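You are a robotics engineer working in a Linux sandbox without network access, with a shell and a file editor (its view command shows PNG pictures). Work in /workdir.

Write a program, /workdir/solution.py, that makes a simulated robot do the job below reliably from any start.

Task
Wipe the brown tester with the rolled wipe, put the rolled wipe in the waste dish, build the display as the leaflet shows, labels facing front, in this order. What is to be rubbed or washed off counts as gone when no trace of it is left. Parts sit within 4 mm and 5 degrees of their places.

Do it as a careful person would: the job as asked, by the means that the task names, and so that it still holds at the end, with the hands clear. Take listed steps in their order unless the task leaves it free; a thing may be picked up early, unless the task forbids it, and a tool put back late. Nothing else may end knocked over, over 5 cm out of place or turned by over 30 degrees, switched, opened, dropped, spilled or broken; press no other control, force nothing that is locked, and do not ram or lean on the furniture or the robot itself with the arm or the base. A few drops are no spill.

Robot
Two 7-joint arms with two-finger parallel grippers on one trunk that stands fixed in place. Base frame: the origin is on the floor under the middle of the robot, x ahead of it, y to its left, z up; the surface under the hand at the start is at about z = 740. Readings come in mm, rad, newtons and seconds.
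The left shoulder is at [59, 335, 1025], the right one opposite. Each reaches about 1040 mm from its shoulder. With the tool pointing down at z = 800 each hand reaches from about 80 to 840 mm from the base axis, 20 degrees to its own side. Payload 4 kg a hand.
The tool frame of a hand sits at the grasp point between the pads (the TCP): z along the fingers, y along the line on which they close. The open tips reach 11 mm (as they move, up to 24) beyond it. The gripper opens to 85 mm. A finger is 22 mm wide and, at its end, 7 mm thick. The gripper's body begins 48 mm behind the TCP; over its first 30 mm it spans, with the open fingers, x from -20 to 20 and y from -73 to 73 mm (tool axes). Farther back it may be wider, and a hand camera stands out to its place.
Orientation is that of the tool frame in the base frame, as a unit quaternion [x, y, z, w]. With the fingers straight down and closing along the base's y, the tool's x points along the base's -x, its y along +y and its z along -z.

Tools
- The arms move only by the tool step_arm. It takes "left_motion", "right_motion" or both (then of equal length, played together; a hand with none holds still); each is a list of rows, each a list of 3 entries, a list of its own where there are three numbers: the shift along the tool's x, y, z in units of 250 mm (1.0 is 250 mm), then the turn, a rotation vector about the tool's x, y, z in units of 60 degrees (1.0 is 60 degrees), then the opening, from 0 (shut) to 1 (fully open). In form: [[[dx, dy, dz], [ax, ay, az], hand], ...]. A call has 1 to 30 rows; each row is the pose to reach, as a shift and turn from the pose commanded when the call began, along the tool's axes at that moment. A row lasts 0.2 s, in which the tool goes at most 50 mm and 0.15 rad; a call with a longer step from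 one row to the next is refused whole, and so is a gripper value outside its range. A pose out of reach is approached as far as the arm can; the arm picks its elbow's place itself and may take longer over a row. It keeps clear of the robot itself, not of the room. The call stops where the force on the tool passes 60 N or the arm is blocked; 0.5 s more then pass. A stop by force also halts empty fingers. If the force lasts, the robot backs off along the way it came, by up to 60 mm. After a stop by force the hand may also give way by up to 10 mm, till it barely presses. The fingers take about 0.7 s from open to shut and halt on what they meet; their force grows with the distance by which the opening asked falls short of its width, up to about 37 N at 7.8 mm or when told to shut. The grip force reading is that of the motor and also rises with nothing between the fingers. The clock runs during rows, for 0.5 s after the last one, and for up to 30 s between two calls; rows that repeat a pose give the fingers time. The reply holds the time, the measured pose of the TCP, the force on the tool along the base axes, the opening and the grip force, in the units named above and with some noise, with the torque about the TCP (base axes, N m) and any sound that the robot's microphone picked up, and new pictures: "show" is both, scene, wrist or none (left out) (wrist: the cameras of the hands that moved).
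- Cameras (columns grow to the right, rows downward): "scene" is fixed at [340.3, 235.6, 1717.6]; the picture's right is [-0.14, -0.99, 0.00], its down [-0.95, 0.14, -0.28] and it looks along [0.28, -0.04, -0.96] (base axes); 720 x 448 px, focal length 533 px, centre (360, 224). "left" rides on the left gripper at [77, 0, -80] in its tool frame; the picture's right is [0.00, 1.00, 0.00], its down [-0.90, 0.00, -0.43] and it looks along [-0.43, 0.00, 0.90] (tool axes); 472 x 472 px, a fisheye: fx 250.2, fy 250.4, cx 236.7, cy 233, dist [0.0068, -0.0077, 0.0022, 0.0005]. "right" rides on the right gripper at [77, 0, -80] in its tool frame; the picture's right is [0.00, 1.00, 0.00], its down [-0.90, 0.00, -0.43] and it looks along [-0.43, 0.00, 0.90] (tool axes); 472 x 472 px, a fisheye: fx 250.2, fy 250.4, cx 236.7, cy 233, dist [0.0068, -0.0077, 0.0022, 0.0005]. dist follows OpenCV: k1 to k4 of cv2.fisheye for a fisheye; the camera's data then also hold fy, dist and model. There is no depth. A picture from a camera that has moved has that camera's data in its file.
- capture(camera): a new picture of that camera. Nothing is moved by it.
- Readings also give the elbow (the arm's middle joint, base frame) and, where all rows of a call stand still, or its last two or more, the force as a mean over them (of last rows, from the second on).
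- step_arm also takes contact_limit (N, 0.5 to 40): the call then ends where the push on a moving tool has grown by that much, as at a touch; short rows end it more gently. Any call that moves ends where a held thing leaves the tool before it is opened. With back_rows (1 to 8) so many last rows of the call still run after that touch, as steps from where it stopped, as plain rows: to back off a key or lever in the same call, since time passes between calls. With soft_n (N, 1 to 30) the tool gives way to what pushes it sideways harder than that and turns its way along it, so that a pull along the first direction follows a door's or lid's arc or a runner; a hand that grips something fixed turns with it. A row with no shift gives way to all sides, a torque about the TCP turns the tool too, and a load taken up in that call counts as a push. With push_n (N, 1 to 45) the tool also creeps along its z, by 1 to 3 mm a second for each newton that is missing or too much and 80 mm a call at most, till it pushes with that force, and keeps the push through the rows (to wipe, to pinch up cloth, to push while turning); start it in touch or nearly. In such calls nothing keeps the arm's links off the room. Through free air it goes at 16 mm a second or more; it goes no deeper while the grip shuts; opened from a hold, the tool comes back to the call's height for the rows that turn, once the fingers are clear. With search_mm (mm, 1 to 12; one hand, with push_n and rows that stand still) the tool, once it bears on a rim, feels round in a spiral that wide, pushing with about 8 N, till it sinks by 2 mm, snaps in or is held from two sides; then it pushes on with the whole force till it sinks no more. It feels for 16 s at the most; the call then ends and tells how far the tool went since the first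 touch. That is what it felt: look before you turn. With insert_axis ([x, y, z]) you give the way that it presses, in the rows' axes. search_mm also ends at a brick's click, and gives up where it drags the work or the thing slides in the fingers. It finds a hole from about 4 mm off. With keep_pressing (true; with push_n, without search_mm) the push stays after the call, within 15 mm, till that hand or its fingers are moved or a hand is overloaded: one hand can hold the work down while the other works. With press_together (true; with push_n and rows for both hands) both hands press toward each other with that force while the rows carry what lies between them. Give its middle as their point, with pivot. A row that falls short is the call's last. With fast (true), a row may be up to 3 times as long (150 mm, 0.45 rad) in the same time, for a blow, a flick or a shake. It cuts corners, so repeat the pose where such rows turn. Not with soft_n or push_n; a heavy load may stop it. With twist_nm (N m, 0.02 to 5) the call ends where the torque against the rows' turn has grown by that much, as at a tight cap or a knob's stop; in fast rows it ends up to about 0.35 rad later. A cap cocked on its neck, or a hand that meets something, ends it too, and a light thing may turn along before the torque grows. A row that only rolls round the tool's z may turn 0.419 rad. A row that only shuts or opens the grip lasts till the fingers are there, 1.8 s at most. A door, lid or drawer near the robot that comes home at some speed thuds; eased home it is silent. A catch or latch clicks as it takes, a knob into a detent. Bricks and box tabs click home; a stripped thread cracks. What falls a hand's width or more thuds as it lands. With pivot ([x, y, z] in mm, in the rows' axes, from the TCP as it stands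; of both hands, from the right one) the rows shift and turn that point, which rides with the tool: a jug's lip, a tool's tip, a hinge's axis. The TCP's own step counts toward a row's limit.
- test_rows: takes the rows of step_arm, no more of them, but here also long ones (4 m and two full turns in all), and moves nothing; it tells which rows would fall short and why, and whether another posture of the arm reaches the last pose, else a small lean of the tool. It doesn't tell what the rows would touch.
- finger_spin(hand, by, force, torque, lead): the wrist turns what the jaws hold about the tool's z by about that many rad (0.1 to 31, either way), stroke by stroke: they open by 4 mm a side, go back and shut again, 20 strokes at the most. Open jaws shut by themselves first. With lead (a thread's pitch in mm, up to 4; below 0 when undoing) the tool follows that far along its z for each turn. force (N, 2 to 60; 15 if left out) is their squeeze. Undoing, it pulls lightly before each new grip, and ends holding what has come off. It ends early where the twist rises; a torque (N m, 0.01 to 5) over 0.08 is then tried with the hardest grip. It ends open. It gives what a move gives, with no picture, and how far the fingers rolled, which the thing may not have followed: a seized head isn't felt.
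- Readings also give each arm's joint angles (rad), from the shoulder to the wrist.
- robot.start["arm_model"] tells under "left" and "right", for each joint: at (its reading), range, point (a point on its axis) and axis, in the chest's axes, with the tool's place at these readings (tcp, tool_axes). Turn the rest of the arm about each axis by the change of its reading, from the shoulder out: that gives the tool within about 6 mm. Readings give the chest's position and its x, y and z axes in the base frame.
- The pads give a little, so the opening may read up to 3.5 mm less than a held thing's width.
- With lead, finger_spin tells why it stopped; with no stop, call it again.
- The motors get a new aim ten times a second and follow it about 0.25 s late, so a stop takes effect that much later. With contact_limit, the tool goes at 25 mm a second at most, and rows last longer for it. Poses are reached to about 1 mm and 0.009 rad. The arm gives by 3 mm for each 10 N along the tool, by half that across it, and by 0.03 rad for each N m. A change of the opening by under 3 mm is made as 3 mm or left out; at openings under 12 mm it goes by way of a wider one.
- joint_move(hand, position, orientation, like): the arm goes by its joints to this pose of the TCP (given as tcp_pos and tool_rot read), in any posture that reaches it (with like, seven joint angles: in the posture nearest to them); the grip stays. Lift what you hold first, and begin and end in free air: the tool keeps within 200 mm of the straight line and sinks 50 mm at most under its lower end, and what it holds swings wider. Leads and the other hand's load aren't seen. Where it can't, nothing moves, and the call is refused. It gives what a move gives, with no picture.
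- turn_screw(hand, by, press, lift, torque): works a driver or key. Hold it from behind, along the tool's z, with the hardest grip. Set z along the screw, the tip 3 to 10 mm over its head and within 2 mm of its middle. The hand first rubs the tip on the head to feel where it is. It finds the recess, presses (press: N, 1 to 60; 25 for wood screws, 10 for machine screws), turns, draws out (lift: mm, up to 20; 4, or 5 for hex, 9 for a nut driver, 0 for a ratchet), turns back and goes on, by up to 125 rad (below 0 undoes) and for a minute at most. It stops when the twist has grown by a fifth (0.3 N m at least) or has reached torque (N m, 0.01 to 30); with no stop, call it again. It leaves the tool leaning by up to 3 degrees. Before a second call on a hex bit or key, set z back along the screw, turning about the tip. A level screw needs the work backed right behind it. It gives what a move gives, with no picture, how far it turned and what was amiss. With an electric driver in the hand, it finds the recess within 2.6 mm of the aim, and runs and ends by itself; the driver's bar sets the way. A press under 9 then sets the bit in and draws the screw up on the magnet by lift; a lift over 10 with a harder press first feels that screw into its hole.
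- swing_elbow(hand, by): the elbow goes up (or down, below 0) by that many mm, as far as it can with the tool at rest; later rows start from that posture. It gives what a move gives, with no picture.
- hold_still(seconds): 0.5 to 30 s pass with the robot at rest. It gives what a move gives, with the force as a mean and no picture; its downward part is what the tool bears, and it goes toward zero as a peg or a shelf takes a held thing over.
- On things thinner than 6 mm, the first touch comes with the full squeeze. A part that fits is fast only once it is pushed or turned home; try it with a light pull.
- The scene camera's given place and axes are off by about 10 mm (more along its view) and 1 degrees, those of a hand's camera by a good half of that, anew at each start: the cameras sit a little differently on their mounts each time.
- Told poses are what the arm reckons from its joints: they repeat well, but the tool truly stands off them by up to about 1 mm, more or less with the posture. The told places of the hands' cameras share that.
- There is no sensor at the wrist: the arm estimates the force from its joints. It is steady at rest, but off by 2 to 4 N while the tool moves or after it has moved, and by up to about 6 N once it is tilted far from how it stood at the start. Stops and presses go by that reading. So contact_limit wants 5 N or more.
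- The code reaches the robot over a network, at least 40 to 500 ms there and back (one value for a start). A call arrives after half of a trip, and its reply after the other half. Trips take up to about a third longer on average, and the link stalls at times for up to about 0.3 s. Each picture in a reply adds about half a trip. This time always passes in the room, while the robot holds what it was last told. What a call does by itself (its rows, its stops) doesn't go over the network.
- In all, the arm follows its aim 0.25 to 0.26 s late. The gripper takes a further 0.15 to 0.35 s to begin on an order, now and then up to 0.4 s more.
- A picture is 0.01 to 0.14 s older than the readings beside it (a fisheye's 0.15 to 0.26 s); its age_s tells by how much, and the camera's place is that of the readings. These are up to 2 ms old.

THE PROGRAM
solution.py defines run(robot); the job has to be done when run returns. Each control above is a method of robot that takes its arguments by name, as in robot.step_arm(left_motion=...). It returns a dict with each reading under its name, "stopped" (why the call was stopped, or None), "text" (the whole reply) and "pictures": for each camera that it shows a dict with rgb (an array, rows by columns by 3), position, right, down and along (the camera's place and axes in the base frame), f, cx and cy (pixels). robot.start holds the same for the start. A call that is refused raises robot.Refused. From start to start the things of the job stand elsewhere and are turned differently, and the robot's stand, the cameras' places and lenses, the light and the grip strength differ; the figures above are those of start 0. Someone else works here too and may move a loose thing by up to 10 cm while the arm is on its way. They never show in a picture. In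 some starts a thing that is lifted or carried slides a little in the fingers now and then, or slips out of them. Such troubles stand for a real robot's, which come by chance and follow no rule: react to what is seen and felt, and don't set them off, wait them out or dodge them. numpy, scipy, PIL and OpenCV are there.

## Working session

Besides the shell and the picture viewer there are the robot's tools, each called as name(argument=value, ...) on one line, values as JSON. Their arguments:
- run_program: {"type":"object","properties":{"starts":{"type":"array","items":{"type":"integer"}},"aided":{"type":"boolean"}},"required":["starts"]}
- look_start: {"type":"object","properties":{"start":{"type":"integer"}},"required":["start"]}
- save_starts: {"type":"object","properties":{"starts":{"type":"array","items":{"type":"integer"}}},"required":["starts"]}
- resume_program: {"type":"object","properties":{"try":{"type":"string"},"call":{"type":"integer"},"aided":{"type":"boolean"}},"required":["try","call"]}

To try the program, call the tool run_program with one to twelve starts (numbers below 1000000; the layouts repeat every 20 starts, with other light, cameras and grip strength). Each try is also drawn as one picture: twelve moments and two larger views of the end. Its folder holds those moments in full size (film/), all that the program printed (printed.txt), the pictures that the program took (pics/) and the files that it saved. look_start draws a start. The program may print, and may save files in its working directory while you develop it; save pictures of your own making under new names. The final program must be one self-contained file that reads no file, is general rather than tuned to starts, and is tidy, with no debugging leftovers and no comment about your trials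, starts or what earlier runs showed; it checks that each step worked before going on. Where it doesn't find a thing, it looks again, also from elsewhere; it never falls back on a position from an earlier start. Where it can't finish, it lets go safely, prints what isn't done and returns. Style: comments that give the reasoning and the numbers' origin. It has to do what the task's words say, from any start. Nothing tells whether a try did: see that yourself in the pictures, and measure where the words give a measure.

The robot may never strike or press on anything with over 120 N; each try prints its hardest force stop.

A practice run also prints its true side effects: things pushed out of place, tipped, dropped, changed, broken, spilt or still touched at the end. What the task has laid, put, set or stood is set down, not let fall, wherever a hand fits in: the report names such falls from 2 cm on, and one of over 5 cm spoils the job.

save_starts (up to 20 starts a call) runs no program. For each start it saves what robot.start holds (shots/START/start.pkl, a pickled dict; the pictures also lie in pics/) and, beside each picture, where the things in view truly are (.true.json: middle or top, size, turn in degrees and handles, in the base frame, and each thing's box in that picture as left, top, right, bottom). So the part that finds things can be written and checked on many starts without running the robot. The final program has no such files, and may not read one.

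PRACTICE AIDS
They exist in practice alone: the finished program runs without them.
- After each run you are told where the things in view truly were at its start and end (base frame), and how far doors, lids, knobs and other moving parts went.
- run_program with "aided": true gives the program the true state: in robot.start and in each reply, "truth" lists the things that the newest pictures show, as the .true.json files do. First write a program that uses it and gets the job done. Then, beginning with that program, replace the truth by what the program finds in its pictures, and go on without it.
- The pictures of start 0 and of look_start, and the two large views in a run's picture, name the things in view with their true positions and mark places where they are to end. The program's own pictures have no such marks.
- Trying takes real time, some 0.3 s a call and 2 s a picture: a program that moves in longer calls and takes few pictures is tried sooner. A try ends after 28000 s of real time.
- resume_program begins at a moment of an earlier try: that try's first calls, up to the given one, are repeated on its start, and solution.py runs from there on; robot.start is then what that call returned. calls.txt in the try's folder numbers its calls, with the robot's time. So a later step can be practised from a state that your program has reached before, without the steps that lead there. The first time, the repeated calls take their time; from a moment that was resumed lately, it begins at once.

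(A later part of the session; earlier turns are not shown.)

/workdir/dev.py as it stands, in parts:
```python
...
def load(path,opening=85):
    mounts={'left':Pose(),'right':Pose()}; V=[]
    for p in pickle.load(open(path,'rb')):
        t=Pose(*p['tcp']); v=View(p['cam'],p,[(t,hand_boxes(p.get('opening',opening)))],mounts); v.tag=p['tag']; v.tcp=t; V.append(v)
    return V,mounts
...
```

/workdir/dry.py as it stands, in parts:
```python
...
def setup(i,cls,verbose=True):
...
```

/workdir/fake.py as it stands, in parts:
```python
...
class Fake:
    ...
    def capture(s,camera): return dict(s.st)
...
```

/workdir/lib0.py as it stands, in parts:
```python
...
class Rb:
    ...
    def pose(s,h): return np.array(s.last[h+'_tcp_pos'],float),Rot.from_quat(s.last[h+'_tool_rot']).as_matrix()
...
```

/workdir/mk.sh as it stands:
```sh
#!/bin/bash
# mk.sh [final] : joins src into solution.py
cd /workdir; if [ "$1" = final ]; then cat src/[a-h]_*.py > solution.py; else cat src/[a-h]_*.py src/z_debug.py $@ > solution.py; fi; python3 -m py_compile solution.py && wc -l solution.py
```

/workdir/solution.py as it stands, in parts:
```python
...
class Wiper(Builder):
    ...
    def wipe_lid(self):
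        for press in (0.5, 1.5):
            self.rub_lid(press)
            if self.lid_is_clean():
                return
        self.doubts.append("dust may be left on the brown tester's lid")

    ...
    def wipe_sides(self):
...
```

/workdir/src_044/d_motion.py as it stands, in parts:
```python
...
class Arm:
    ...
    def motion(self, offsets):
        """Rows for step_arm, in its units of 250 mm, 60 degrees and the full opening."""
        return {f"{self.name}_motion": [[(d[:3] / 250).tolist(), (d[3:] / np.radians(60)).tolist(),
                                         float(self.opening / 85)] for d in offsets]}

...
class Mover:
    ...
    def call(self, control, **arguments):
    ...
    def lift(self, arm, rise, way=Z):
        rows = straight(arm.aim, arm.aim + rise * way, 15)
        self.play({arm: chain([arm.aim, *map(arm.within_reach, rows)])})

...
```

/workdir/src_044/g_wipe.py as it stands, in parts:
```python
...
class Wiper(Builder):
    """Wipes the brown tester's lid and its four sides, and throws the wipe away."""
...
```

run_program(starts=[119,121,122,123,124], aided=false)

```text
start 119: the program ran to its end; ended at 1166 s after 442 calls; force stops 0; side effects: none; picture: runs/044_start119/film.png
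truly, at the start (base frame, mm): rolled wipe middle [543.0, -317.0, 757.0], its own corners [[543.0, -264.0, 764.0], [538.0, -285.0, 762.0], [552.0, -288.0, 749.0], [555.0, -262.0, 752.0]], 11% lying open; brown tester middle [595.0, -184.0, 801.0], turned -97.0 degrees; display dish top [512.0, 294.0, 752.0], turned -97.0 degrees; side cheek middle [669.0, 350.0, 810.0], turned -97.0 degrees; side cheek middle [610.0, 267.0, 810.0], turned -97.0 degrees; header card middle [709.0, 299.0, 805.0], turned -97.0 degrees; front rail middle [569.0, 317.0, 764.0], turned -97.0 degrees; pink tester middle [734.0, -349.0, 816.0], turned -99.0 degrees; teal tester middle [738.0, -165.0, 816.0], turned 150.0 degrees; orange tester middle [715.0, -264.0, 816.0], turned -85.0 degrees; grey tester middle [645.0, -324.0, 801.0], turned -83.0 degrees; display base middle [625.0, 20.0, 763.0], turned -90.0 degrees; waste dish middle [512.0, 294.0, 762.0], turned -97.0 degrees; brown tester's flip lid middle [594.0, -184.0, 858.0], turned to -0.0 degrees (shut 0.0, open 150.0); parts board middle [605.0, 313.0, 751.0], turned -97.0 degrees; teal tester's flip lid middle [738.0, -165.0, 887.0], turned to -0.0 degrees (shut 0.0, open 150.0)
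truly, at the end (base frame, mm): rolled wipe middle [505.0, 289.0, 763.0], its own corners [[517.0, 340.0, 769.0], [511.0, 321.0, 767.0], [482.0, 317.0, 765.0], [504.0, 339.0, 753.0]], 15% lying open; brown tester middle [601.0, 66.0, 807.0], turned -89.0 degrees; display dish top [511.0, 294.0, 752.0], turned -97.0 degrees; side cheek middle [625.0, -88.0, 811.0], turned 0.0 degrees; side cheek middle [626.0, 128.0, 811.0], turned 0.0 degrees; header card middle [678.0, 21.0, 896.0], turned -90.0 degrees; front rail middle [574.0, 20.0, 782.0], turned -90.0 degrees; pink tester middle [649.0, 84.0, 847.0], turned -91.0 degrees; teal tester middle [649.0, 21.0, 847.0], turned -91.0 degrees; orange tester middle [649.0, -44.0, 847.0], turned -91.0 degrees; grey tester middle [602.0, -25.0, 807.0], turned -91.0 degrees; waste dish middle [511.0, 294.0, 762.0], turned -97.0 degrees; parts board middle [605.0, 313.0, 751.0], turned -97.0 degrees; parts board middle [640.0, -264.0, 744.0], turned -90.0 degrees
truly, parts that move: brown tester's flip lid turns from 0 (shut) to 150 (open) degrees: -0 at the start, -0 to -0 on the way, -0 at the end; teal tester's flip lid turns from 0 (shut) to 150 (open) degrees: -0 at the start, -0 to -0 on the way, -0 at the end; grey tester's flip lid turns from 0 (shut) to 150 (open) degrees: -0 at the start, -0 to -0 on the way, -0 at the end; pink tester's flip lid turns from 0 (shut) to 150 (open) degrees: -0 at the start, -0 to -0 on the way, -0 at the end; orange tester's flip lid turns from 0 (shut) to 150 (open) degrees: -0 at the start, -0 to -0 on the way, -0 at the end

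start 121: the program ran to its end; ended at 1128 s after 322 calls; force stops 0; side effects: display brown on the floor; picture: runs/044_start121/film.png
truly, at the start (base frame, mm): rolled wipe middle [506.0, -200.0, 757.0], its own corners [[500.0, -148.0, 764.0], [498.0, -168.0, 761.0], [514.0, -170.0, 750.0], [515.0, -144.0, 752.0]], 11% lying open; brown tester middle [549.0, -64.0, 801.0], turned -93.0 degrees; display dish top [531.0, 456.0, 752.0], turned -83.0 degrees; side cheek middle [669.0, 549.0, 810.0], turned -83.0 degrees; side cheek middle [633.0, 454.0, 810.0], turned -83.0 degrees; header card middle [721.0, 511.0, 805.0], turned -83.0 degrees; front rail middle [581.0, 492.0, 764.0], turned -83.0 degrees; pink tester middle [700.0, -219.0, 816.0], turned -95.0 degrees; teal tester middle [697.0, -40.0, 816.0], turned 93.0 degrees; orange tester middle [674.0, -135.0, 816.0], turned -81.0 degrees; grey tester middle [600.0, -221.0, 801.0], turned -76.0 degrees; brown tester's flip lid middle [549.0, -64.0, 858.0], turned to -0.0 degrees (shut 0.0, open 150.0); grey tester's flip lid middle [599.0, -221.0, 858.0], turned to -0.0 degrees (shut 0.0, open 150.0); orange tester's flip lid middle [673.0, -136.0, 887.0], turned to -0.0 degrees (shut 0.0, open 150.0); pink tester's flip lid middle [699.0, -219.0, 887.0], turned to -0.0 degrees (shut 0.0, open 150.0); waste dish middle [531.0, 456.0, 762.0], turned -83.0 degrees
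truly, at the end (base frame, mm): rolled wipe middle [449.0, 474.0, 739.0], its own corners [[451.0, 540.0, 748.0], [457.0, 520.0, 750.0], [442.0, 481.0, 694.0], [442.0, 503.0, 681.0]], 14% lying open; brown tester middle [18.0, 382.0, 18.0], turned -113.0 degrees; display dish top [531.0, 456.0, 752.0], turned -83.0 degrees; side cheek middle [669.0, 549.0, 810.0], turned -83.0 degrees; side cheek middle [633.0, 454.0, 810.0], turned -83.0 degrees; header card middle [721.0, 511.0, 805.0], turned -83.0 degrees; front rail middle [581.0, 492.0, 764.0], turned -83.0 degrees; pink tester middle [700.0, -219.0, 816.0], turned -95.0 degrees; teal tester middle [697.0, -40.0, 816.0], turned 93.0 degrees; orange tester middle [674.0, -135.0, 816.0], turned -81.0 degrees; grey tester middle [600.0, -221.0, 801.0], turned -76.0 degrees; waste dish middle [531.0, 456.0, 762.0], turned -83.0 degrees; parts board middle [616.0, 497.0, 751.0], turned -83.0 degrees; grey tester's flip lid middle [599.0, -221.0, 858.0], turned to -0.0 degrees (shut 0.0, open 150.0); pink tester's flip lid middle [699.0, -219.0, 887.0], turned to -0.0 degrees (shut 0.0, open 150.0)
truly, parts that move: brown tester's flip lid turns from 0 (shut) to 150 (open) degrees: -0 at the start, -0 to 0.1 on the way, -0 at the end; grey tester's flip lid turns from 0 (shut) to 150 (open) degrees: -0 at the start, -0 to -0 on the way, -0 at the end; orange tester's flip lid turns from 0 (shut) to 150 (open) degrees: -0 at the start, -0 to -0 on the way, -0 at the end; pink tester's flip lid turns from 0 (shut) to 150 (open) degrees: -0 at the start, -0 to -0 on the way, -0 at the end; teal tester's flip lid turns from 0 (shut) to 150 (open) degrees: -0 at the start, -0 to -0 on the way, -0 at the end
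Stopped: the brown can't be found. Not done: wipe the brown tester's sides; put the wipe in the waste dish; set the brown tester aside; set the first cheek in the display; set the second cheek in the display; set the header in the display; set the rail in the display; set the pink in the display; set the teal in the display; set the orange in the display; set the brown in the display; set the grey in the display; check the display.

start 122: the program ran to its end; ended at 1232 s after 451 calls; force stops 0; side effects: none; picture: runs/044_start122/film.png
truly, at the start (base frame, mm): rolled wipe middle [565.0, -316.0, 757.0], its own corners [[562.0, -263.0, 764.0], [558.0, -284.0, 762.0], [574.0, -286.0, 750.0], [575.0, -261.0, 752.0]], 11% lying open; brown tester middle [613.0, -182.0, 801.0], turned -95.0 degrees; display dish top [564.0, 314.0, 752.0], turned -75.0 degrees; side cheek middle [689.0, 424.0, 810.0], turned -75.0 degrees; side cheek middle [665.0, 325.0, 810.0], turned -75.0 degrees; header card middle [745.0, 392.0, 805.0], turned -75.0 degrees; front rail middle [608.0, 356.0, 764.0], turned -75.0 degrees; pink tester middle [765.0, -357.0, 816.0], turned -154.0 degrees; teal tester middle [753.0, -173.0, 816.0], turned -76.0 degrees; orange tester middle [735.0, -258.0, 816.0], turned -83.0 degrees; grey tester middle [657.0, -340.0, 801.0], turned -78.0 degrees; brown tester's flip lid middle [612.0, -181.0, 858.0], turned to -0.0 degrees (shut 0.0, open 150.0); grey tester's flip lid middle [657.0, -340.0, 858.0], turned to -0.0 degrees (shut 0.0, open 150.0); orange tester's flip lid middle [734.0, -258.0, 887.0], turned to -0.0 degrees (shut 0.0, open 150.0); teal tester's flip lid middle [752.0, -173.0, 887.0], turned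 to -0.0 degrees (shut 0.0, open 150.0); pink tester's flip lid middle [764.0, -356.0, 887.0], turned to -0.0 degrees (shut 0.0, open 150.0)
truly, at the end (base frame, mm): rolled wipe middle [567.0, 308.0, 763.0], its own corners [[553.0, 359.0, 768.0], [555.0, 339.0, 767.0], [561.0, 316.0, 753.0], [570.0, 363.0, 755.0]], 12% lying open; brown tester middle [600.0, 65.0, 807.0], turned -88.0 degrees; display dish top [566.0, 315.0, 752.0], turned -75.0 degrees; side cheek middle [625.0, -88.0, 811.0], turned 0.0 degrees; side cheek middle [625.0, 128.0, 811.0], turned 0.0 degrees; header card middle [677.0, 20.0, 896.0], turned -90.0 degrees; front rail middle [573.0, 20.0, 782.0], turned -90.0 degrees; pink tester middle [648.0, 83.0, 847.0], turned -89.0 degrees; teal tester middle [649.0, 20.0, 847.0], turned -91.0 degrees; orange tester middle [648.0, -44.0, 847.0], turned -89.0 degrees; grey tester middle [599.0, -24.0, 807.0], turned -91.0 degrees; waste dish middle [566.0, 315.0, 762.0], turned -75.0 degrees; parts board middle [646.0, 366.0, 751.0], turned -76.0 degrees; parts board middle [660.0, -260.0, 744.0], turned -88.0 degrees
truly, parts that move: brown tester's flip lid turns from 0 (shut) to 150 (open) degrees: -0 at the start, -0 to -0 on the way, -0 at the end; grey tester's flip lid turns from 0 (shut) to 150 (open) degrees: -0 at the start, -0 to -0 on the way, -0 at the end; orange tester's flip lid turns from 0 (shut) to 150 (open) degrees: -0 at the start, -0 to -0 on the way, -0 at the end; teal tester's flip lid turns from 0 (shut) to 150 (open) degrees: -0 at the start, -0 to -0 on the way, -0 at the end; pink tester's flip lid turns from 0 (shut) to 150 (open) degrees: -0 at the start, -0 to -0 on the way, -0 at the end

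start 123: the program ran to its end; ended at 1329 s after 501 calls; force stops 0; side effects: none; picture: runs/044_start123/film.png
truly, at the start (base frame, mm): rolled wipe middle [527.0, -314.0, 757.0], its own corners [[525.0, -262.0, 764.0], [521.0, -282.0, 762.0], [536.0, -285.0, 749.0], [538.0, -260.0, 752.0]], 12% lying open; brown tester middle [575.0, -180.0, 801.0], turned -96.0 degrees; display dish top [540.0, 311.0, 752.0], turned -91.0 degrees; side cheek middle [690.0, 384.0, 810.0], turned -91.0 degrees; side cheek middle [641.0, 294.0, 810.0], turned -91.0 degrees; header card middle [735.0, 338.0, 805.0], turned -91.0 degrees; front rail middle [594.0, 340.0, 764.0], turned -91.0 degrees; pink tester middle [719.0, -342.0, 816.0], turned -98.0 degrees; teal tester middle [715.0, -172.0, 816.0], turned -77.0 degrees; orange tester middle [697.0, -258.0, 816.0], turned -84.0 degrees; grey tester middle [619.0, -339.0, 801.0], turned -79.0 degrees; brown tester's flip lid middle [575.0, -180.0, 858.0], turned to -0.0 degrees (shut 0.0, open 150.0); display base middle [625.0, 20.0, 763.0], turned -90.0 degrees; grey tester's flip lid middle [619.0, -339.0, 858.0], turned to -0.0 degrees (shut 0.0, open 150.0); orange tester's flip lid middle [696.0, -258.0, 887.0], turned to -0.0 degrees (shut 0.0, open 150.0); waste dish middle [540.0, 311.0, 762.0], turned -91.0 degrees
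truly, at the end (base frame, mm): rolled wipe middle [539.0, 305.0, 763.0], its own corners [[542.0, 356.0, 769.0], [536.0, 337.0, 769.0], [517.0, 318.0, 769.0], [534.0, 355.0, 752.0]], 12% lying open; brown tester middle [602.0, 65.0, 807.0], turned -90.0 degrees; display dish top [540.0, 311.0, 752.0], turned -91.0 degrees; side cheek middle [625.0, -88.0, 811.0], turned 0.0 degrees; side cheek middle [625.0, 128.0, 811.0], turned 0.0 degrees; header card middle [677.0, 20.0, 896.0], turned -90.0 degrees; front rail middle [573.0, 20.0, 782.0], turned -90.0 degrees; pink tester middle [648.0, 84.0, 847.0], turned -89.0 degrees; teal tester middle [648.0, 22.0, 847.0], turned -92.0 degrees; orange tester middle [648.0, -44.0, 847.0], turned -89.0 degrees; grey tester middle [602.0, -25.0, 807.0], turned -89.0 degrees; waste dish middle [540.0, 311.0, 762.0], turned -91.0 degrees; parts board middle [631.0, 339.0, 751.0], turned -91.0 degrees; parts board middle [622.0, -259.0, 744.0], turned -89.0 degrees
truly, parts that move: brown tester's flip lid turns from 0 (shut) to 150 (open) degrees: -0 at the start, -0 to 0.1 on the way, -0 at the end; grey tester's flip lid turns from 0 (shut) to 150 (open) degrees: -0 at the start, -0 to 0.1 on the way, -0 at the end; orange tester's flip lid turns from 0 (shut) to 150 (open) degrees: -0 at the start, -0 to -0 on the way, -0 at the end; pink tester's flip lid turns from 0 (shut) to 150 (open) degrees: -0 at the start, -0 to -0 on the way, -0 at the end; teal tester's flip lid turns from 0 (shut) to 150 (open) degrees: -0 at the start, -0 to -0 on the way, -0 at the end

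start 124: the program ran to its end; ended at 1159 s after 457 calls; force stops 0; side effects: none; picture: runs/044_start124/film.png
truly, at the start (base frame, mm): rolled wipe middle [550.0, -322.0, 757.0], its own corners [[550.0, -270.0, 764.0], [545.0, -290.0, 762.0], [560.0, -293.0, 749.0], [562.0, -268.0, 752.0]], 11% lying open; brown tester middle [603.0, -208.0, 801.0], turned -50.0 degrees; display dish top [557.0, 302.0, 752.0], turned -88.0 degrees; side cheek middle [703.0, 381.0, 810.0], turned -88.0 degrees; side cheek middle [658.0, 290.0, 810.0], turned -88.0 degrees; header card middle [751.0, 337.0, 805.0], turned -88.0 degrees; front rail middle [610.0, 333.0, 764.0], turned -88.0 degrees; pink tester middle [741.0, -356.0, 816.0], turned -99.0 degrees; teal tester middle [743.0, -186.0, 816.0], turned -78.0 degrees; orange tester middle [722.0, -271.0, 816.0], turned -85.0 degrees; grey tester middle [641.0, -350.0, 801.0], turned -80.0 degrees; brown tester's flip lid middle [603.0, -208.0, 858.0], turned to -0.0 degrees (shut 0.0, open 150.0); grey tester's flip lid middle [641.0, -350.0, 858.0], turned to -0.0 degrees (shut 0.0, open 150.0); orange tester's flip lid middle [721.0, -271.0, 887.0], turned to -0.0 degrees (shut 0.0, open 150.0); pink tester's flip lid middle [740.0, -356.0, 887.0], turned to -0.0 degrees (shut 0.0, open 150.0); teal tester's flip lid middle [742.0, -186.0, 887.0], turned to -0.0 degrees (shut 0.0, open 150.0)
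truly, at the end (base frame, mm): rolled wipe middle [553.0, 296.0, 763.0], its own corners [[558.0, 348.0, 763.0], [553.0, 329.0, 769.0], [536.0, 325.0, 762.0], [538.0, 345.0, 752.0]], 13% lying open; brown tester middle [601.0, 66.0, 807.0], turned -89.0 degrees; display dish top [555.0, 302.0, 752.0], turned -88.0 degrees; side cheek middle [625.0, -88.0, 811.0], turned 0.0 degrees; side cheek middle [625.0, 128.0, 811.0], turned 0.0 degrees; header card middle [678.0, 20.0, 896.0], turned -90.0 degrees; front rail middle [573.0, 19.0, 782.0], turned -90.0 degrees; pink tester middle [648.0, 83.0, 847.0], turned -89.0 degrees; teal tester middle [649.0, 19.0, 847.0], turned -91.0 degrees; orange tester middle [648.0, -43.0, 847.0], turned -90.0 degrees; grey tester middle [600.0, -25.0, 807.0], turned -90.0 degrees; waste dish middle [555.0, 302.0, 762.0], turned -88.0 degrees; parts board middle [645.0, 335.0, 751.0], turned -88.0 degrees; parts board middle [647.0, -270.0, 744.0], turned -90.0 degrees
truly, parts that move: brown tester's flip lid turns from 0 (shut) to 150 (open) degrees: -0 at the start, -0 to 0.1 on the way, -0 at the end; grey tester's flip lid turns from 0 (shut) to 150 (open) degrees: -0 at the start, -0 to -0 on the way, -0 at the end; orange tester's flip lid turns from 0 (shut) to 150 (open) degrees: -0 at the start, -0 to -0 on the way, -0 at the end; pink tester's flip lid turns from 0 (shut) to 150 (open) degrees: -0 at the start, -0 to -0 on the way, -0 at the end; teal tester's flip lid turns from 0 (shut) to 150 (open) degrees: -0 at the start, -0 to -0 on the way, -0 at the end
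```

```bash
cd /workdir; nproc; uptime; ps aux --sort=-%cpu | head -4 | cut -c1-150; python3 - <<'E'
import glob,json,os
C=[l.split() for l in open('runs/044_start121/calls.txt')]; T=[float(c[1]) for c in C]
print(' '.join('%d%s:%.1f'%(i+1,'' if C[i][3]=='step_arm' else C[i][3][:2],T[i]-T[i-1]) for i in range(60,175)))
for f in sorted(glob.glob('runs/044_start121/pics/*.json'))[21:48]:
    d=json.load(open(f)); print(os.path.basename(f)[:-5],[round(x) for x in d['position']],end='; ')
E
```

```text
2
 13:13:10 up  5:17,  0 users,  load average: 0.07, 0.03, 0.00
USER       PID %CPU %MEM    VSZ   RSS TTY      STAT START   TIME COMMAND
root         1  0.2  0.3  64732 12624 ?        S<Ll 07:55   0:56 /process_api --firecracker-init --addr 0.0.0.0:2024 --max-ws-buffer-size 32768 --bloc
root      2288  0.1  0.0      0     0 ?        I    13:12   0:00 [kdamond.0]
61:4.4 62:6.0 63:5.6 64:1.4 65:1.1 66:1.2 67:3.0 68:1.4 69:1.6 70:1.9 71:1.9 72:1.1 73:1.2 74:6.1 75:6.0 76:7.0 77:1.0 78:3.7 79:1.0 80:1.5 81:1.8 82:1.9 83:6.2 84:7.3 85:1.6 86sw:3.5 87:3.5 88:1.2 89:1.1 90:3.6 91:1.0 92:1.5 93:1.2 94:1.3 95:2.0 96:2.4 97:1.6 98:2.2 99:7.0 100:1.8 101:1.6 102:1.6 103:3.4 104:1.9 105:1.6 106:1.0 107:1.5 108:1.3 109:1.7 110:1.2 111:1.0 112:3.7 113:1.0 114:1.6 115:1.2 116:2.1 117:1.6 118ho:2.3 119:1.4 120:1.7 121:6.3 122:1.4 123:3.7 124:1.1 125:2.8 126:1.0 127:2.8 128:1.1 129:15.9 130:1.1 131:3.2 132:1.0 133:3.2 134:1.0 135:3.9 136:1.0 137:4.2 138:1.0 139:3.2 140:1.1 141:35.0 142:2.2 143jo:4.4 144:2.6 145:1.1 146:3.2 147:1.0 148:3.2 149:1.1 150:4.0 151:1.0 152:4.2 153:1.1 154:3.2 155:1.0 156:36.0 157:2.5 158:1.0 159:3.3 160:1.0 161:3.2 162:1.1 163:3.8 164:1.0 165:4.2 166:1.1 167:3.2 168:1.0 169:6.3 170:7.3 171:1.0 172:1.4 173:3.4 174:1.0 175:2.8
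069_right [370, -59, 908]; 076_left [626, -65, 983]; 078_left [627, -66, 923]; 089_right [341, -34, 950]; 090_left [547, 197, 936]; 097_right [364, -11, 976]; 098_left [545, 199, 975]; 104_left [506, -212, 949]; 106_left [506, -212, 889]; 118_right [469, 67, 963]; 120_right [468, 67, 903]; 137_right [548, 195, 996]; 142_right [548, 194, 996]; 145_right [547, 195, 936]; 157_right [349, 185, 1035]; 159_right [421, 44, 1061]; 161_right [565, -24, 1035]; 164_right [516, -427, 1079]; 166_right [597, -250, 1080]; 168_right [571, -71, 1078]; 170_right [664, -105, 1086]; 172_right [521, 6, 1081]; 175_right [397, -136, 1075]; 181_left [479, 686, 1078]; 183_left [560, 527, 1079]; 185_left [537, 348, 1078]; 188_left [670, 409, 1085]; 
```

View /workdir/runs/044_start121/film.png

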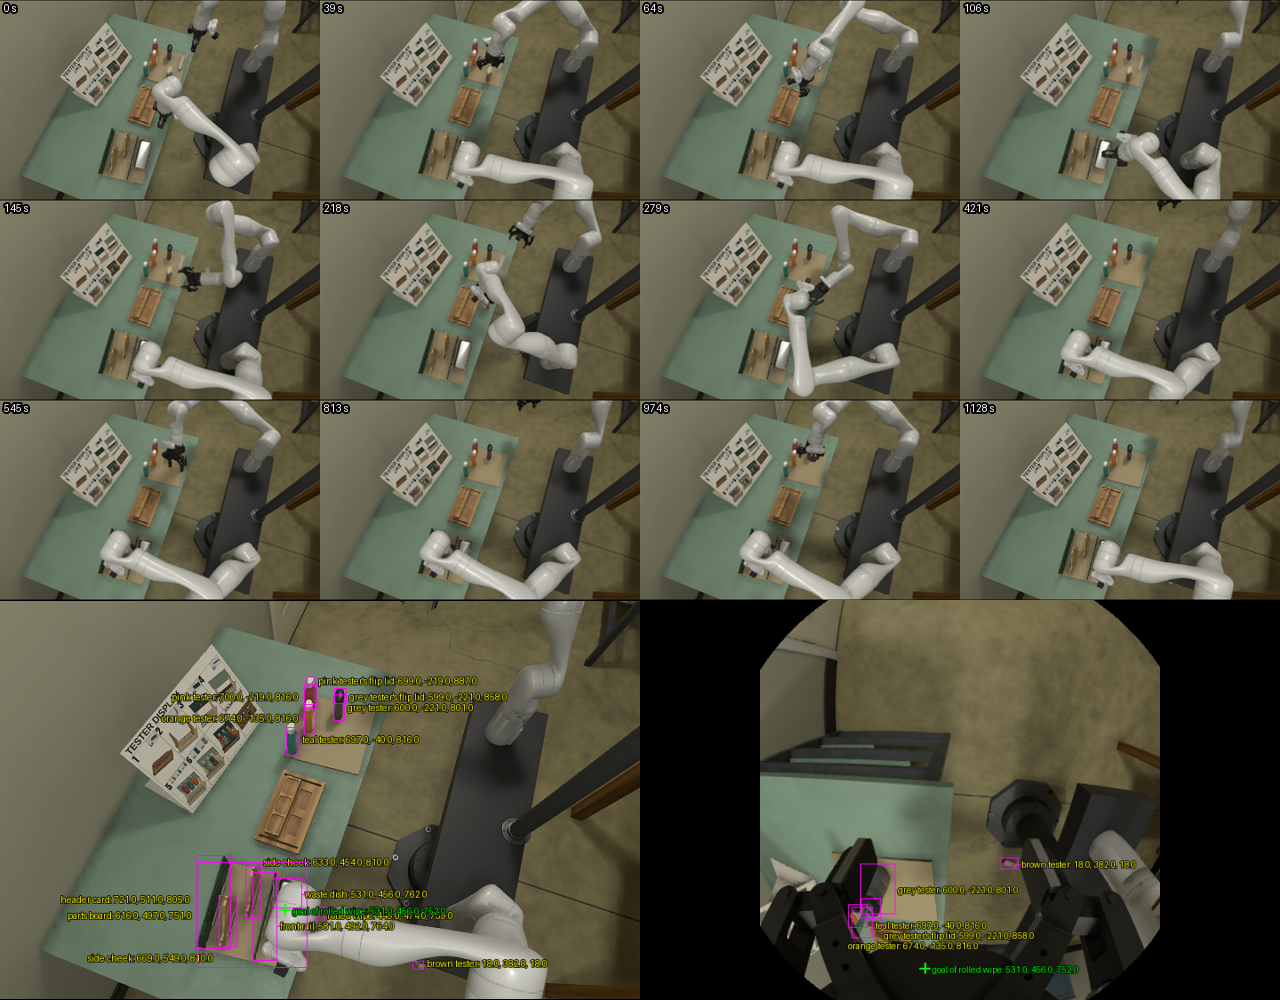

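```bash
cd /workdir; python3 - <<'E'
import cv2,numpy as np
R='runs/044_start121/pics/'
ims=[cv2.imread(R+n+'.png') for n in ('142_right','145_right','157_right')]
cv2.imwrite('v/a.png',np.hstack(ims))
E
cat > t81.py <<'E'
from dry import *
for i in map(int,sys.argv[1:]):
    r,j=setup(i,Wiper); j.wipe_lid(); P0=j.play; n=[0]
    def play(paths,**k):
        a=j.right
        if a.load and a in paths and n[0]<7:
            n[0]+=1; print(i,[f.name for f in __import__('traceback').extract_stack()[-3:-1]],[(*(int(v) for v in ((row*a.hold).p-(0,0,740)).round()),int((row*a.hold).tilt)) for row in paths[a]])
        return P0(paths,**k)
    j.play=play; j.wipe_sides(); print(j.station.upright.p,j.station.upright.yaw)
E
./mk.sh; python3 t81.py 1; cp final_044.py solution.py
```

```text
2222 solution.py
1 ['wipe_sides', 'lift'] [(507, 110, 10, 0), (507, 110, 20, 0), (507, 110, 30, 0)]
1 ['lean_into', 'travel'] [(507, 110, 30, 0), (507, 110, 34, 0), (507, 110, 38, 0), (507, 110, 38, 0), (507, 110, 38, 0)]
1 ['wipe_sides', 'lean_into'] [(507, 110, 37, 6), (507, 110, 38, 12), (507, 110, 37, 18), (507, 110, 38, 25), (507, 110, 37, 31), (507, 110, 38, 37), (507, 110, 38, 43), (507, 110, 38, 50)]
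1 ['wipe_sides', 'roll_to'] [(507, 110, 38, 50), (507, 110, 38, 50), (507, 110, 38, 50), (507, 110, 38, 50), (507, 110, 38, 50)]
1 ['wipe_sides', 'rub_side'] [(507, 110, 32, 50), (507, 110, 26, 50), (507, 110, 20, 50)]
1 ['wipe_sides', 'rub_side'] [(507, 110, 24, 50), (507, 110, 24, 50), (507, 110, 24, 50), (507, 110, 24, 50), (507, 110, 24, 50), (507, 110, 24, 50), (507, 110, 24, 50), (507, 110, 24, 50), (507, 110, 24, 50), (507, 110, 24, 50), (507, 110, 24, 50), (507, 110, 24, 50), (507, 110, 24, 50), (507, 110, 24, 50), (507, 110, 24, 50), (507, 110, 24, 50), (507, 110, 24, 50), (507, 110, 24, 50), (507, 110, 24, 50), (507, 110, 24, 50), (507, 110, 24, 50), (507, 110, 24, 50), (507, 110, 24, 50), (507, 110, 24, 50), (507, 110, 24, 50), (507, 110, 24, 50), (507, 110, 24, 50), (507, 110, 24, 50), (507, 110, 24, 50), (507, 110, 24, 50), (507, 110, 24, 50), (507, 110, 24, 50), (507, 110, 24, 50), (507, 110, 24, 50), (507, 110, 24, 50), (507, 110, 24, 50), (507, 110, 24, 50)]
1 ['rub_side', 'lift'] [(507, 110, 34, 50), (507, 110, 44, 50)]
[507. 110. 740.] -31.0
```

View /workdir/v/a.png

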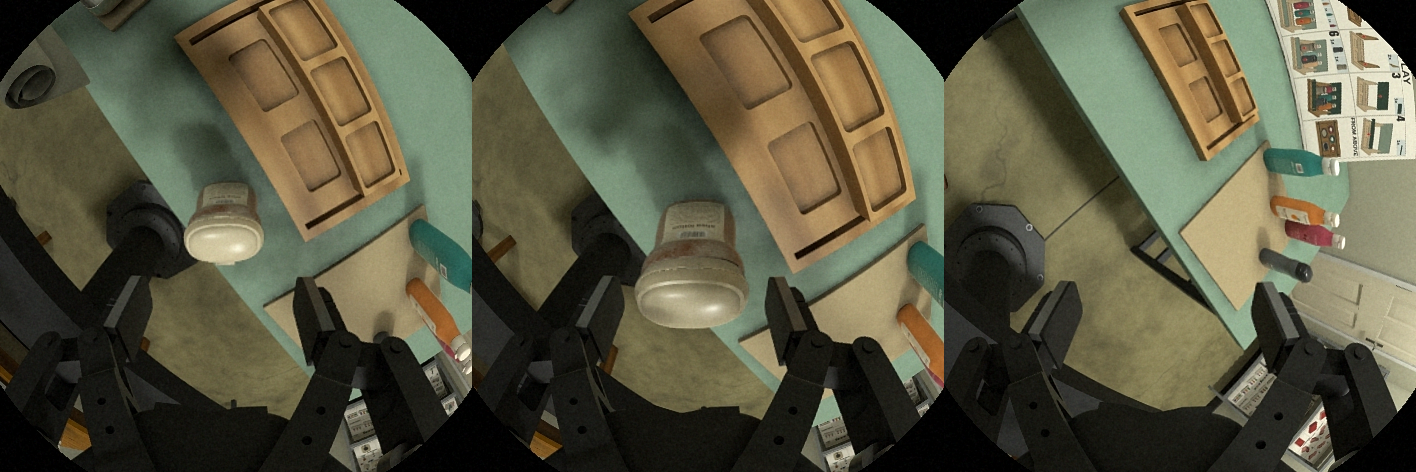

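```bash
cd /workdir; ls -l --time-style=full-iso runs/04[234]*/calls.txt | awk '{print $7,$9}' | cut -c1-8,19-; cat t66.py; cat runs/044_*/printed.txt | cut -c1-80; python3 - <<'E'
import glob,json,os
for s in (119,122):
  for f in sorted(glob.glob(f'runs/044_start{s}/pics/*.json'))[27:52]:
    d=json.load(open(f)); print(os.path.basename(f)[:-5],[round(x) for x in d['position']],end='; ')
  print('\n')
E
```

```text
00:00:00 runs/042_start118/calls.txt
00:00:00 runs/043_start16/calls.txt
00:00:00 runs/043_start4/calls.txt
00:00:00 runs/043_start7/calls.txt
00:00:00 runs/044_start119/calls.txt
00:00:00 runs/044_start121/calls.txt
00:00:00 runs/044_start122/calls.txt
00:00:00 runs/044_start123/calls.txt
00:00:00 runs/044_start124/calls.txt
# t66.py RUN pic... : crops of the held brown tester + unrolled skin, with the check's numbers
from dev import *
def row(run,ks):
    V=pics(run); ims=[]
    for k in ks:
        v=V[k]; raw=pickle.load(open(f'runs/{run}/pics.pkl','rb'))[k]; pose=Pose(*raw['fit'])
        c=v.project(pose.at((0,0,58))).astype(int); im=cv2.copyMakeBorder(gam(np.ascontiguousarray(v.lens['rgb'][...,::-1])),100,100,100,100,0)[c[1]+10:c[1]+190,c[0]+10:c[0]+190]
        im=cv2.resize(im,None,fx=2.2,fy=2.2,interpolation=cv2.INTER_CUBIC)
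        middle = 90 * round(azimuth(pose.local(v.camera.p)) / 90)
        col=v.colours(v.project(pose.at(SHORT.surface(np.arange(100)[:, None], middle + np.arange(-30, 31, 3)))))+1
        label = 4 + np.diff(np.median(col[4:19, :, 1], 1)).argmax()
        bands=((8, 22), (30, 48), (56, 72), (82, 88)) if middle%180==0 else ((label - 3, label - 1), (81, 87),(20,32))
        print(k,middle,label,[round(float(blueness(col[a:b])),2) for a,b in bands])
        cv2.putText(im,str(k),(5,20),0,.7,(0,255,255),2); ims.append(im)
    return np.hstack(ims)
if __name__=='__main__':
    rows=[row(a.split(':')[0],list(map(int,a.split(':')[1].split(',')))) for a in sys.argv[1:]]
    w=max(r.shape[1] for r in rows); cv2.imwrite('v/a.png',np.vstack([np.pad(r,((0,0),(0,w-r.shape[1]),(0,0))) for r in rows]))
Stopped: the brown can't be found. Not done: wipe the brown tester's sides; put 
090_right [546, 128, 977]; 095_left [541, -334, 948]; 097_left [542, -327, 888]; 112_right [472, -3, 963]; 114_right [471, -3, 903]; 131_right [550, 127, 995]; 137_right [550, 127, 995]; 139_right [549, 127, 936]; 148_left [552, 110, 917]; 150_left [552, 110, 917]; 162_left [552, 110, 918]; 172_left [553, 111, 919]; 174_left [553, 111, 919]; 185_left [552, 110, 919]; 195_left [551, 109, 918]; 201_left [443, 291, 1066]; 208_left [432, 292, 989]; 218_left [382, -87, 958]; 219_right [677, -185, 965]; 227_left [382, -88, 938]; 228_right [672, -185, 1006]; 234_left [657, 265, 1005]; 236_left [657, 265, 945]; 245_right [634, -299, 992]; 246_left [707, -89, 988]; 

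089_right [558, 178, 977]; 095_left [565, -332, 949]; 097_left [564, -325, 890]; 111_right [455, 68, 963]; 114_right [455, 69, 902]; 129_right [561, 174, 996]; 135_right [561, 174, 996]; 137_right [560, 174, 936]; 148_left [564, 158, 918]; 150_left [564, 158, 918]; 162_left [564, 158, 918]; 172_left [564, 157, 918]; 174_left [564, 157, 918]; 185_left [564, 157, 918]; 195_left [564, 156, 918]; 201_left [438, 311, 1046]; 207_left [486, 311, 991]; 218_left [400, -84, 958]; 219_right [689, -184, 964]; 227_left [401, -83, 938]; 228_right [690, -182, 1004]; 234_left [709, 340, 1005]; 236_left [710, 341, 945]; 246_right [636, -299, 993]; 247_left [710, -88, 988]; 
```

```bash
cd /workdir; cat > t82.py <<'E'
# t82.py RUN... : lid after wiping, then the left camera's pictures of the sides (first = before wiping)
import glob,json,os,sys,cv2,numpy as np
def gam(im): 
    im=im/255.; return (np.clip(im/np.percentile(im,99),0,1)**.8*255).astype(np.uint8)
rows=[]
for run in sys.argv[1:]:
    F=sorted(glob.glob(f'runs/{run}/pics/*.json')); D=[json.load(open(f)) for f in F]; P=np.array([d['position'] for d in D])
    W=[k for k,f in enumerate(F) if 'left' in f and abs(P[k,2]-918)<5 and 530<P[k,0]<585 and abs(D[k]['along'][2])<.75 and k>25]
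    W=[k for k in W if np.linalg.norm(P[k]-P[W[0]])<8]
    ims=[]
    for k in [W[0]-3]+W:
        d=D[k]; im=cv2.imread(F[k][:-4]+'png'); c=(235,215) if 'right' in F[k] else CEN if 'CEN' in globals() else (150,215)
        r=55 if 'right' in F[k] else 85
        im=cv2.resize(gam(im[max(c[1]-r,0):c[1]+r,max(c[0]-r,0):c[0]+r]),(215,215),interpolation=cv2.INTER_CUBIC)
        cv2.putText(im,run[-3:]+':'+os.path.basename(F[k])[:3],(3,14),0,.45,(0,255,255),1); ims.append(im)
    rows.append(np.hstack(ims))
w=max(r.shape[1] for r in rows); cv2.imwrite('v/a.png',np.vstack([np.pad(r,((0,0),(0,w-r.shape[1]),(0,0))) for r in rows]))
E
python3 t82.py 044_start119 044_start122 044_start123 044_start124
```

```text
(no output)
```

View /workdir/v/a.png

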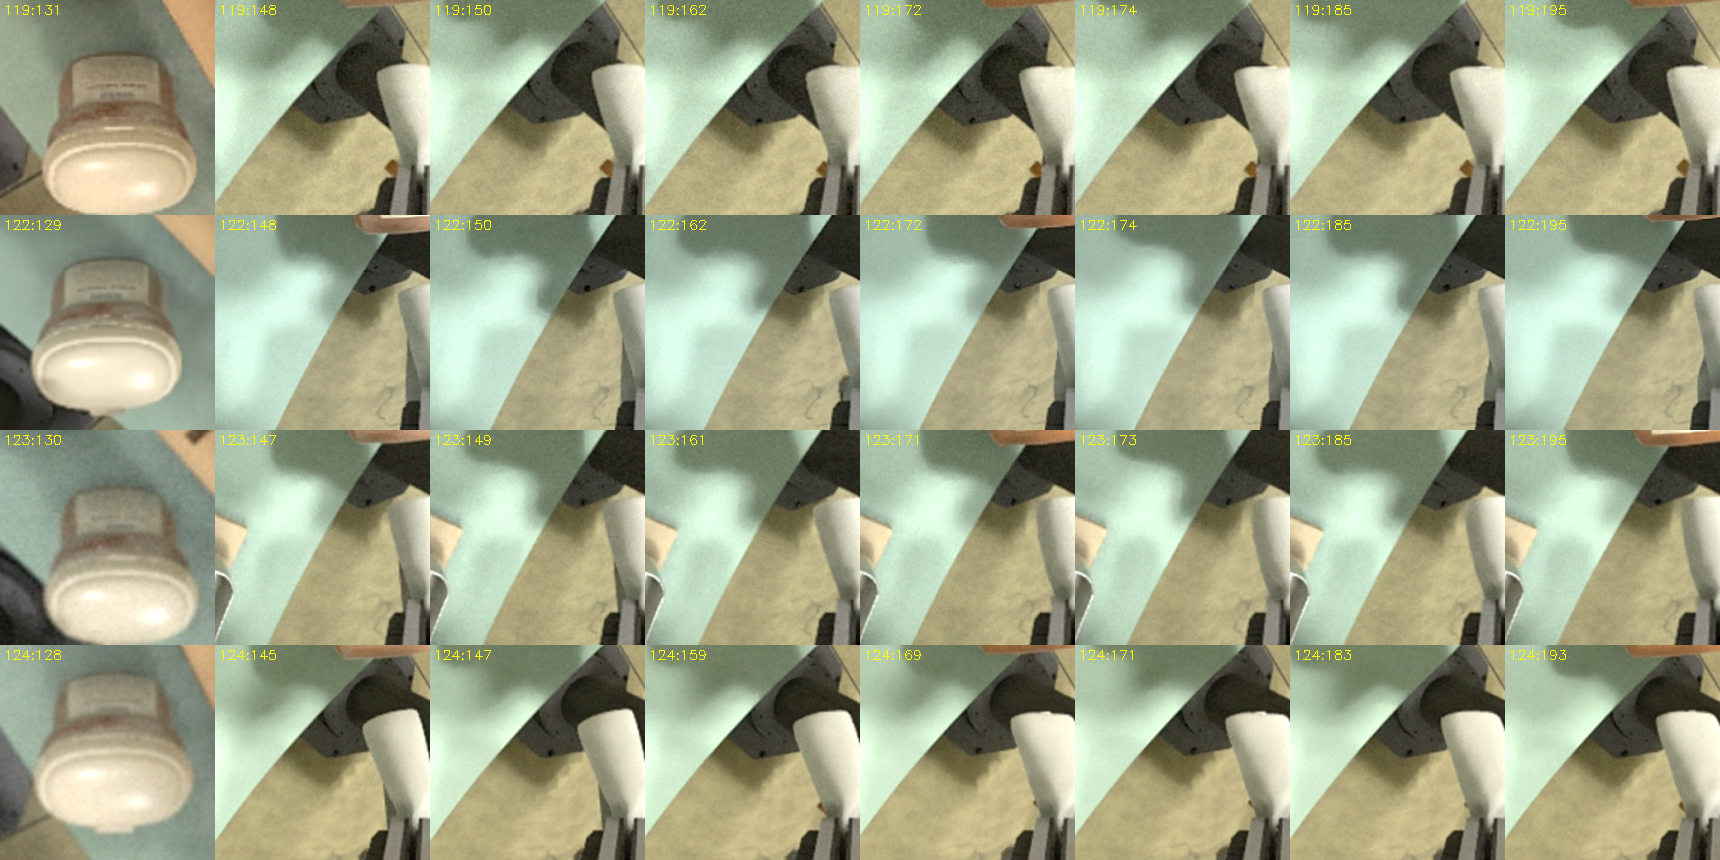

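```bash
cd /workdir; sed -i "s/CEN if 'CEN' in globals() else (150,215)/(195,88)/; s/c=(235,215)/c=(235,225)/" t82.py; python3 t82.py 044_start119 044_start122 044_start123 044_start124
```

```text
(no output)
```

View /workdir/v/a.png

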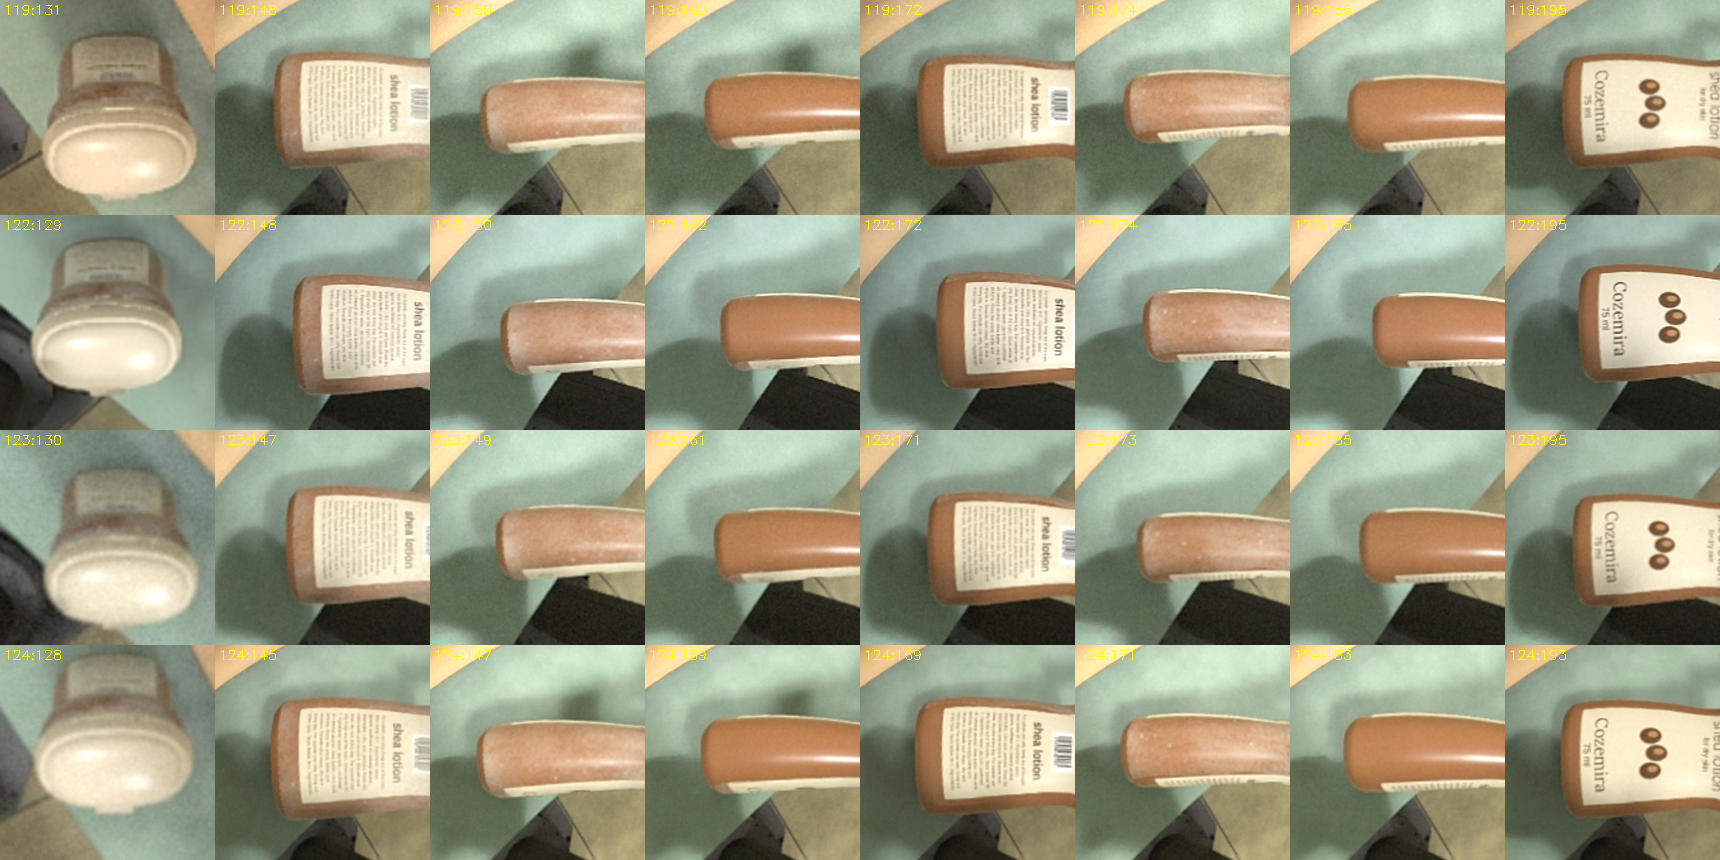

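```bash
cd /workdir; sed -i "s/(195,88)/(240,90)/; s/r=55 if 'right' in F\[k\] else 85/r=55 if 'right' in F[k] else 88/" t82.py; python3 t82.py 044_start119 044_start122 044_start123 044_start124
cat > src/y_121.txt <<'E'

ASK = 45
def _run0(robot):
    job = Wiper(robot); r = job.right
    def show(tag):
        rep = robot.capture(camera="right"); tr = rep.get("truth"); tr = tr.get("things", []) if isinstance(tr, dict) else tr or []
        print(tag, r.pose.p.round(), round(r.gap, 1), [{k: v for k, v in x.items() if k in ("centre", "yaw", "tilt")} for x in tr if x["name"] == "brown tester"])
    rep = None; r.opening = ASK
    rep = job.call("step_arm", **r.motion([np.zeros(6)])); print("gap", r.gap, rep["right_grip_force"])
    try: job.lift(r, 30); print("gap", r.gap); job.lift(r, 8); job.call("hold_still", seconds=2)
    except Trouble as e: print("TROUBLE", str(e)[:80])
    show("a")
E
./mk.sh src/y_121.txt
```

```text
2234 solution.py
```

resume_program(try="044_start121", call=115, aided=true)

```text
start 121: the program ran to its end; ended at 323 s after 4 calls; force stops 0; side effects: display wipe is still touched; picture: runs/045_start121/film.png
truly, at the start (base frame, mm): rolled wipe middle [506.0, -200.0, 757.0], its own corners [[500.0, -148.0, 764.0], [498.0, -168.0, 761.0], [514.0, -170.0, 750.0], [515.0, -144.0, 752.0]], 11% lying open; brown tester middle [549.0, -64.0, 801.0], turned -93.0 degrees; display dish top [531.0, 456.0, 752.0], turned -83.0 degrees; side cheek middle [669.0, 549.0, 810.0], turned -83.0 degrees; side cheek middle [633.0, 454.0, 810.0], turned -83.0 degrees; header card middle [721.0, 511.0, 805.0], turned -83.0 degrees; front rail middle [581.0, 492.0, 764.0], turned -83.0 degrees; pink tester middle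 [700.0, -219.0, 816.0], turned -95.0 degrees; teal tester middle [697.0, -40.0, 816.0], turned 93.0 degrees; orange tester middle [674.0, -135.0, 816.0], turned -81.0 degrees; grey tester middle [600.0, -221.0, 801.0], turned -76.0 degrees; brown tester's flip lid middle [549.0, -64.0, 858.0], turned to -0.0 degrees (shut 0.0, open 150.0); grey tester's flip lid middle [599.0, -221.0, 858.0], turned to -0.0 degrees (shut 0.0, open 150.0); orange tester's flip lid middle [673.0, -136.0, 887.0], turned to -0.0 degrees (shut 0.0, open 150.0); pink tester's flip lid middle [699.0, -219.0, 887.0], turned to -0.0 degrees (shut 0.0, open 150.0); waste dish middle [531.0, 456.0, 762.0], turned -83.0 degrees
truly, at the end (base frame, mm): rolled wipe middle [508.0, 286.0, 926.0], its own corners [[506.0, 338.0, 935.0], [506.0, 318.0, 932.0], [508.0, 318.0, 907.0], [514.0, 341.0, 907.0]], 7% lying open; brown tester middle [508.0, 195.0, 757.0], turned -12.0 degrees; display dish top [531.0, 456.0, 752.0], turned -83.0 degrees; side cheek middle [669.0, 549.0, 810.0], turned -83.0 degrees; side cheek middle [633.0, 454.0, 810.0], turned -83.0 degrees; header card middle [721.0, 511.0, 805.0], turned -83.0 degrees; front rail middle [581.0, 492.0, 764.0], turned -83.0 degrees; pink tester middle [700.0, -219.0, 816.0], turned -95.0 degrees; teal tester middle [697.0, -40.0, 816.0], turned 93.0 degrees; orange tester middle [674.0, -135.0, 816.0], turned -81.0 degrees; grey tester middle [600.0, -221.0, 801.0], turned -76.0 degrees; brown tester's flip lid middle [520.0, 250.0, 756.0], turned to -0.0 degrees (shut 0.0, open 150.0); display base middle [625.0, 170.0, 763.0], turned -90.0 degrees; waste dish middle [531.0, 456.0, 762.0], turned -83.0 degrees; teal tester's flip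 lid middle [697.0, -40.0, 887.0], turned to -0.0 degrees (shut 0.0, open 150.0); parts board middle [616.0, 497.0, 751.0], turned -83.0 degrees
truly, parts that move: brown tester's flip lid turns from 0 (shut) to 150 (open) degrees: -0 at the start, -0 to 0.1 on the way, -0 at the end; grey tester's flip lid turns from 0 (shut) to 150 (open) degrees: -0 at the start, -0 to -0 on the way, -0 at the end; orange tester's flip lid turns from 0 (shut) to 150 (open) degrees: -0 at the start, -0 to -0 on the way, -0 at the end; pink tester's flip lid turns from 0 (shut) to 150 (open) degrees: -0 at the start, -0 to -0 on the way, -0 at the end; teal tester's flip lid turns from 0 (shut) to 150 (open) degrees: -0 at the start, -0 to -0 on the way, -0 at the end
gap 54.9 29.3
TROUBLE stopped in row 2 (right hand): the held thing left the tool; the commanded pose 
a [506. 130. 886.] 45.2 [{'centre': [508.0, 195.0, 757.0], 'yaw': -12.0, 'tilt': 91}]
```

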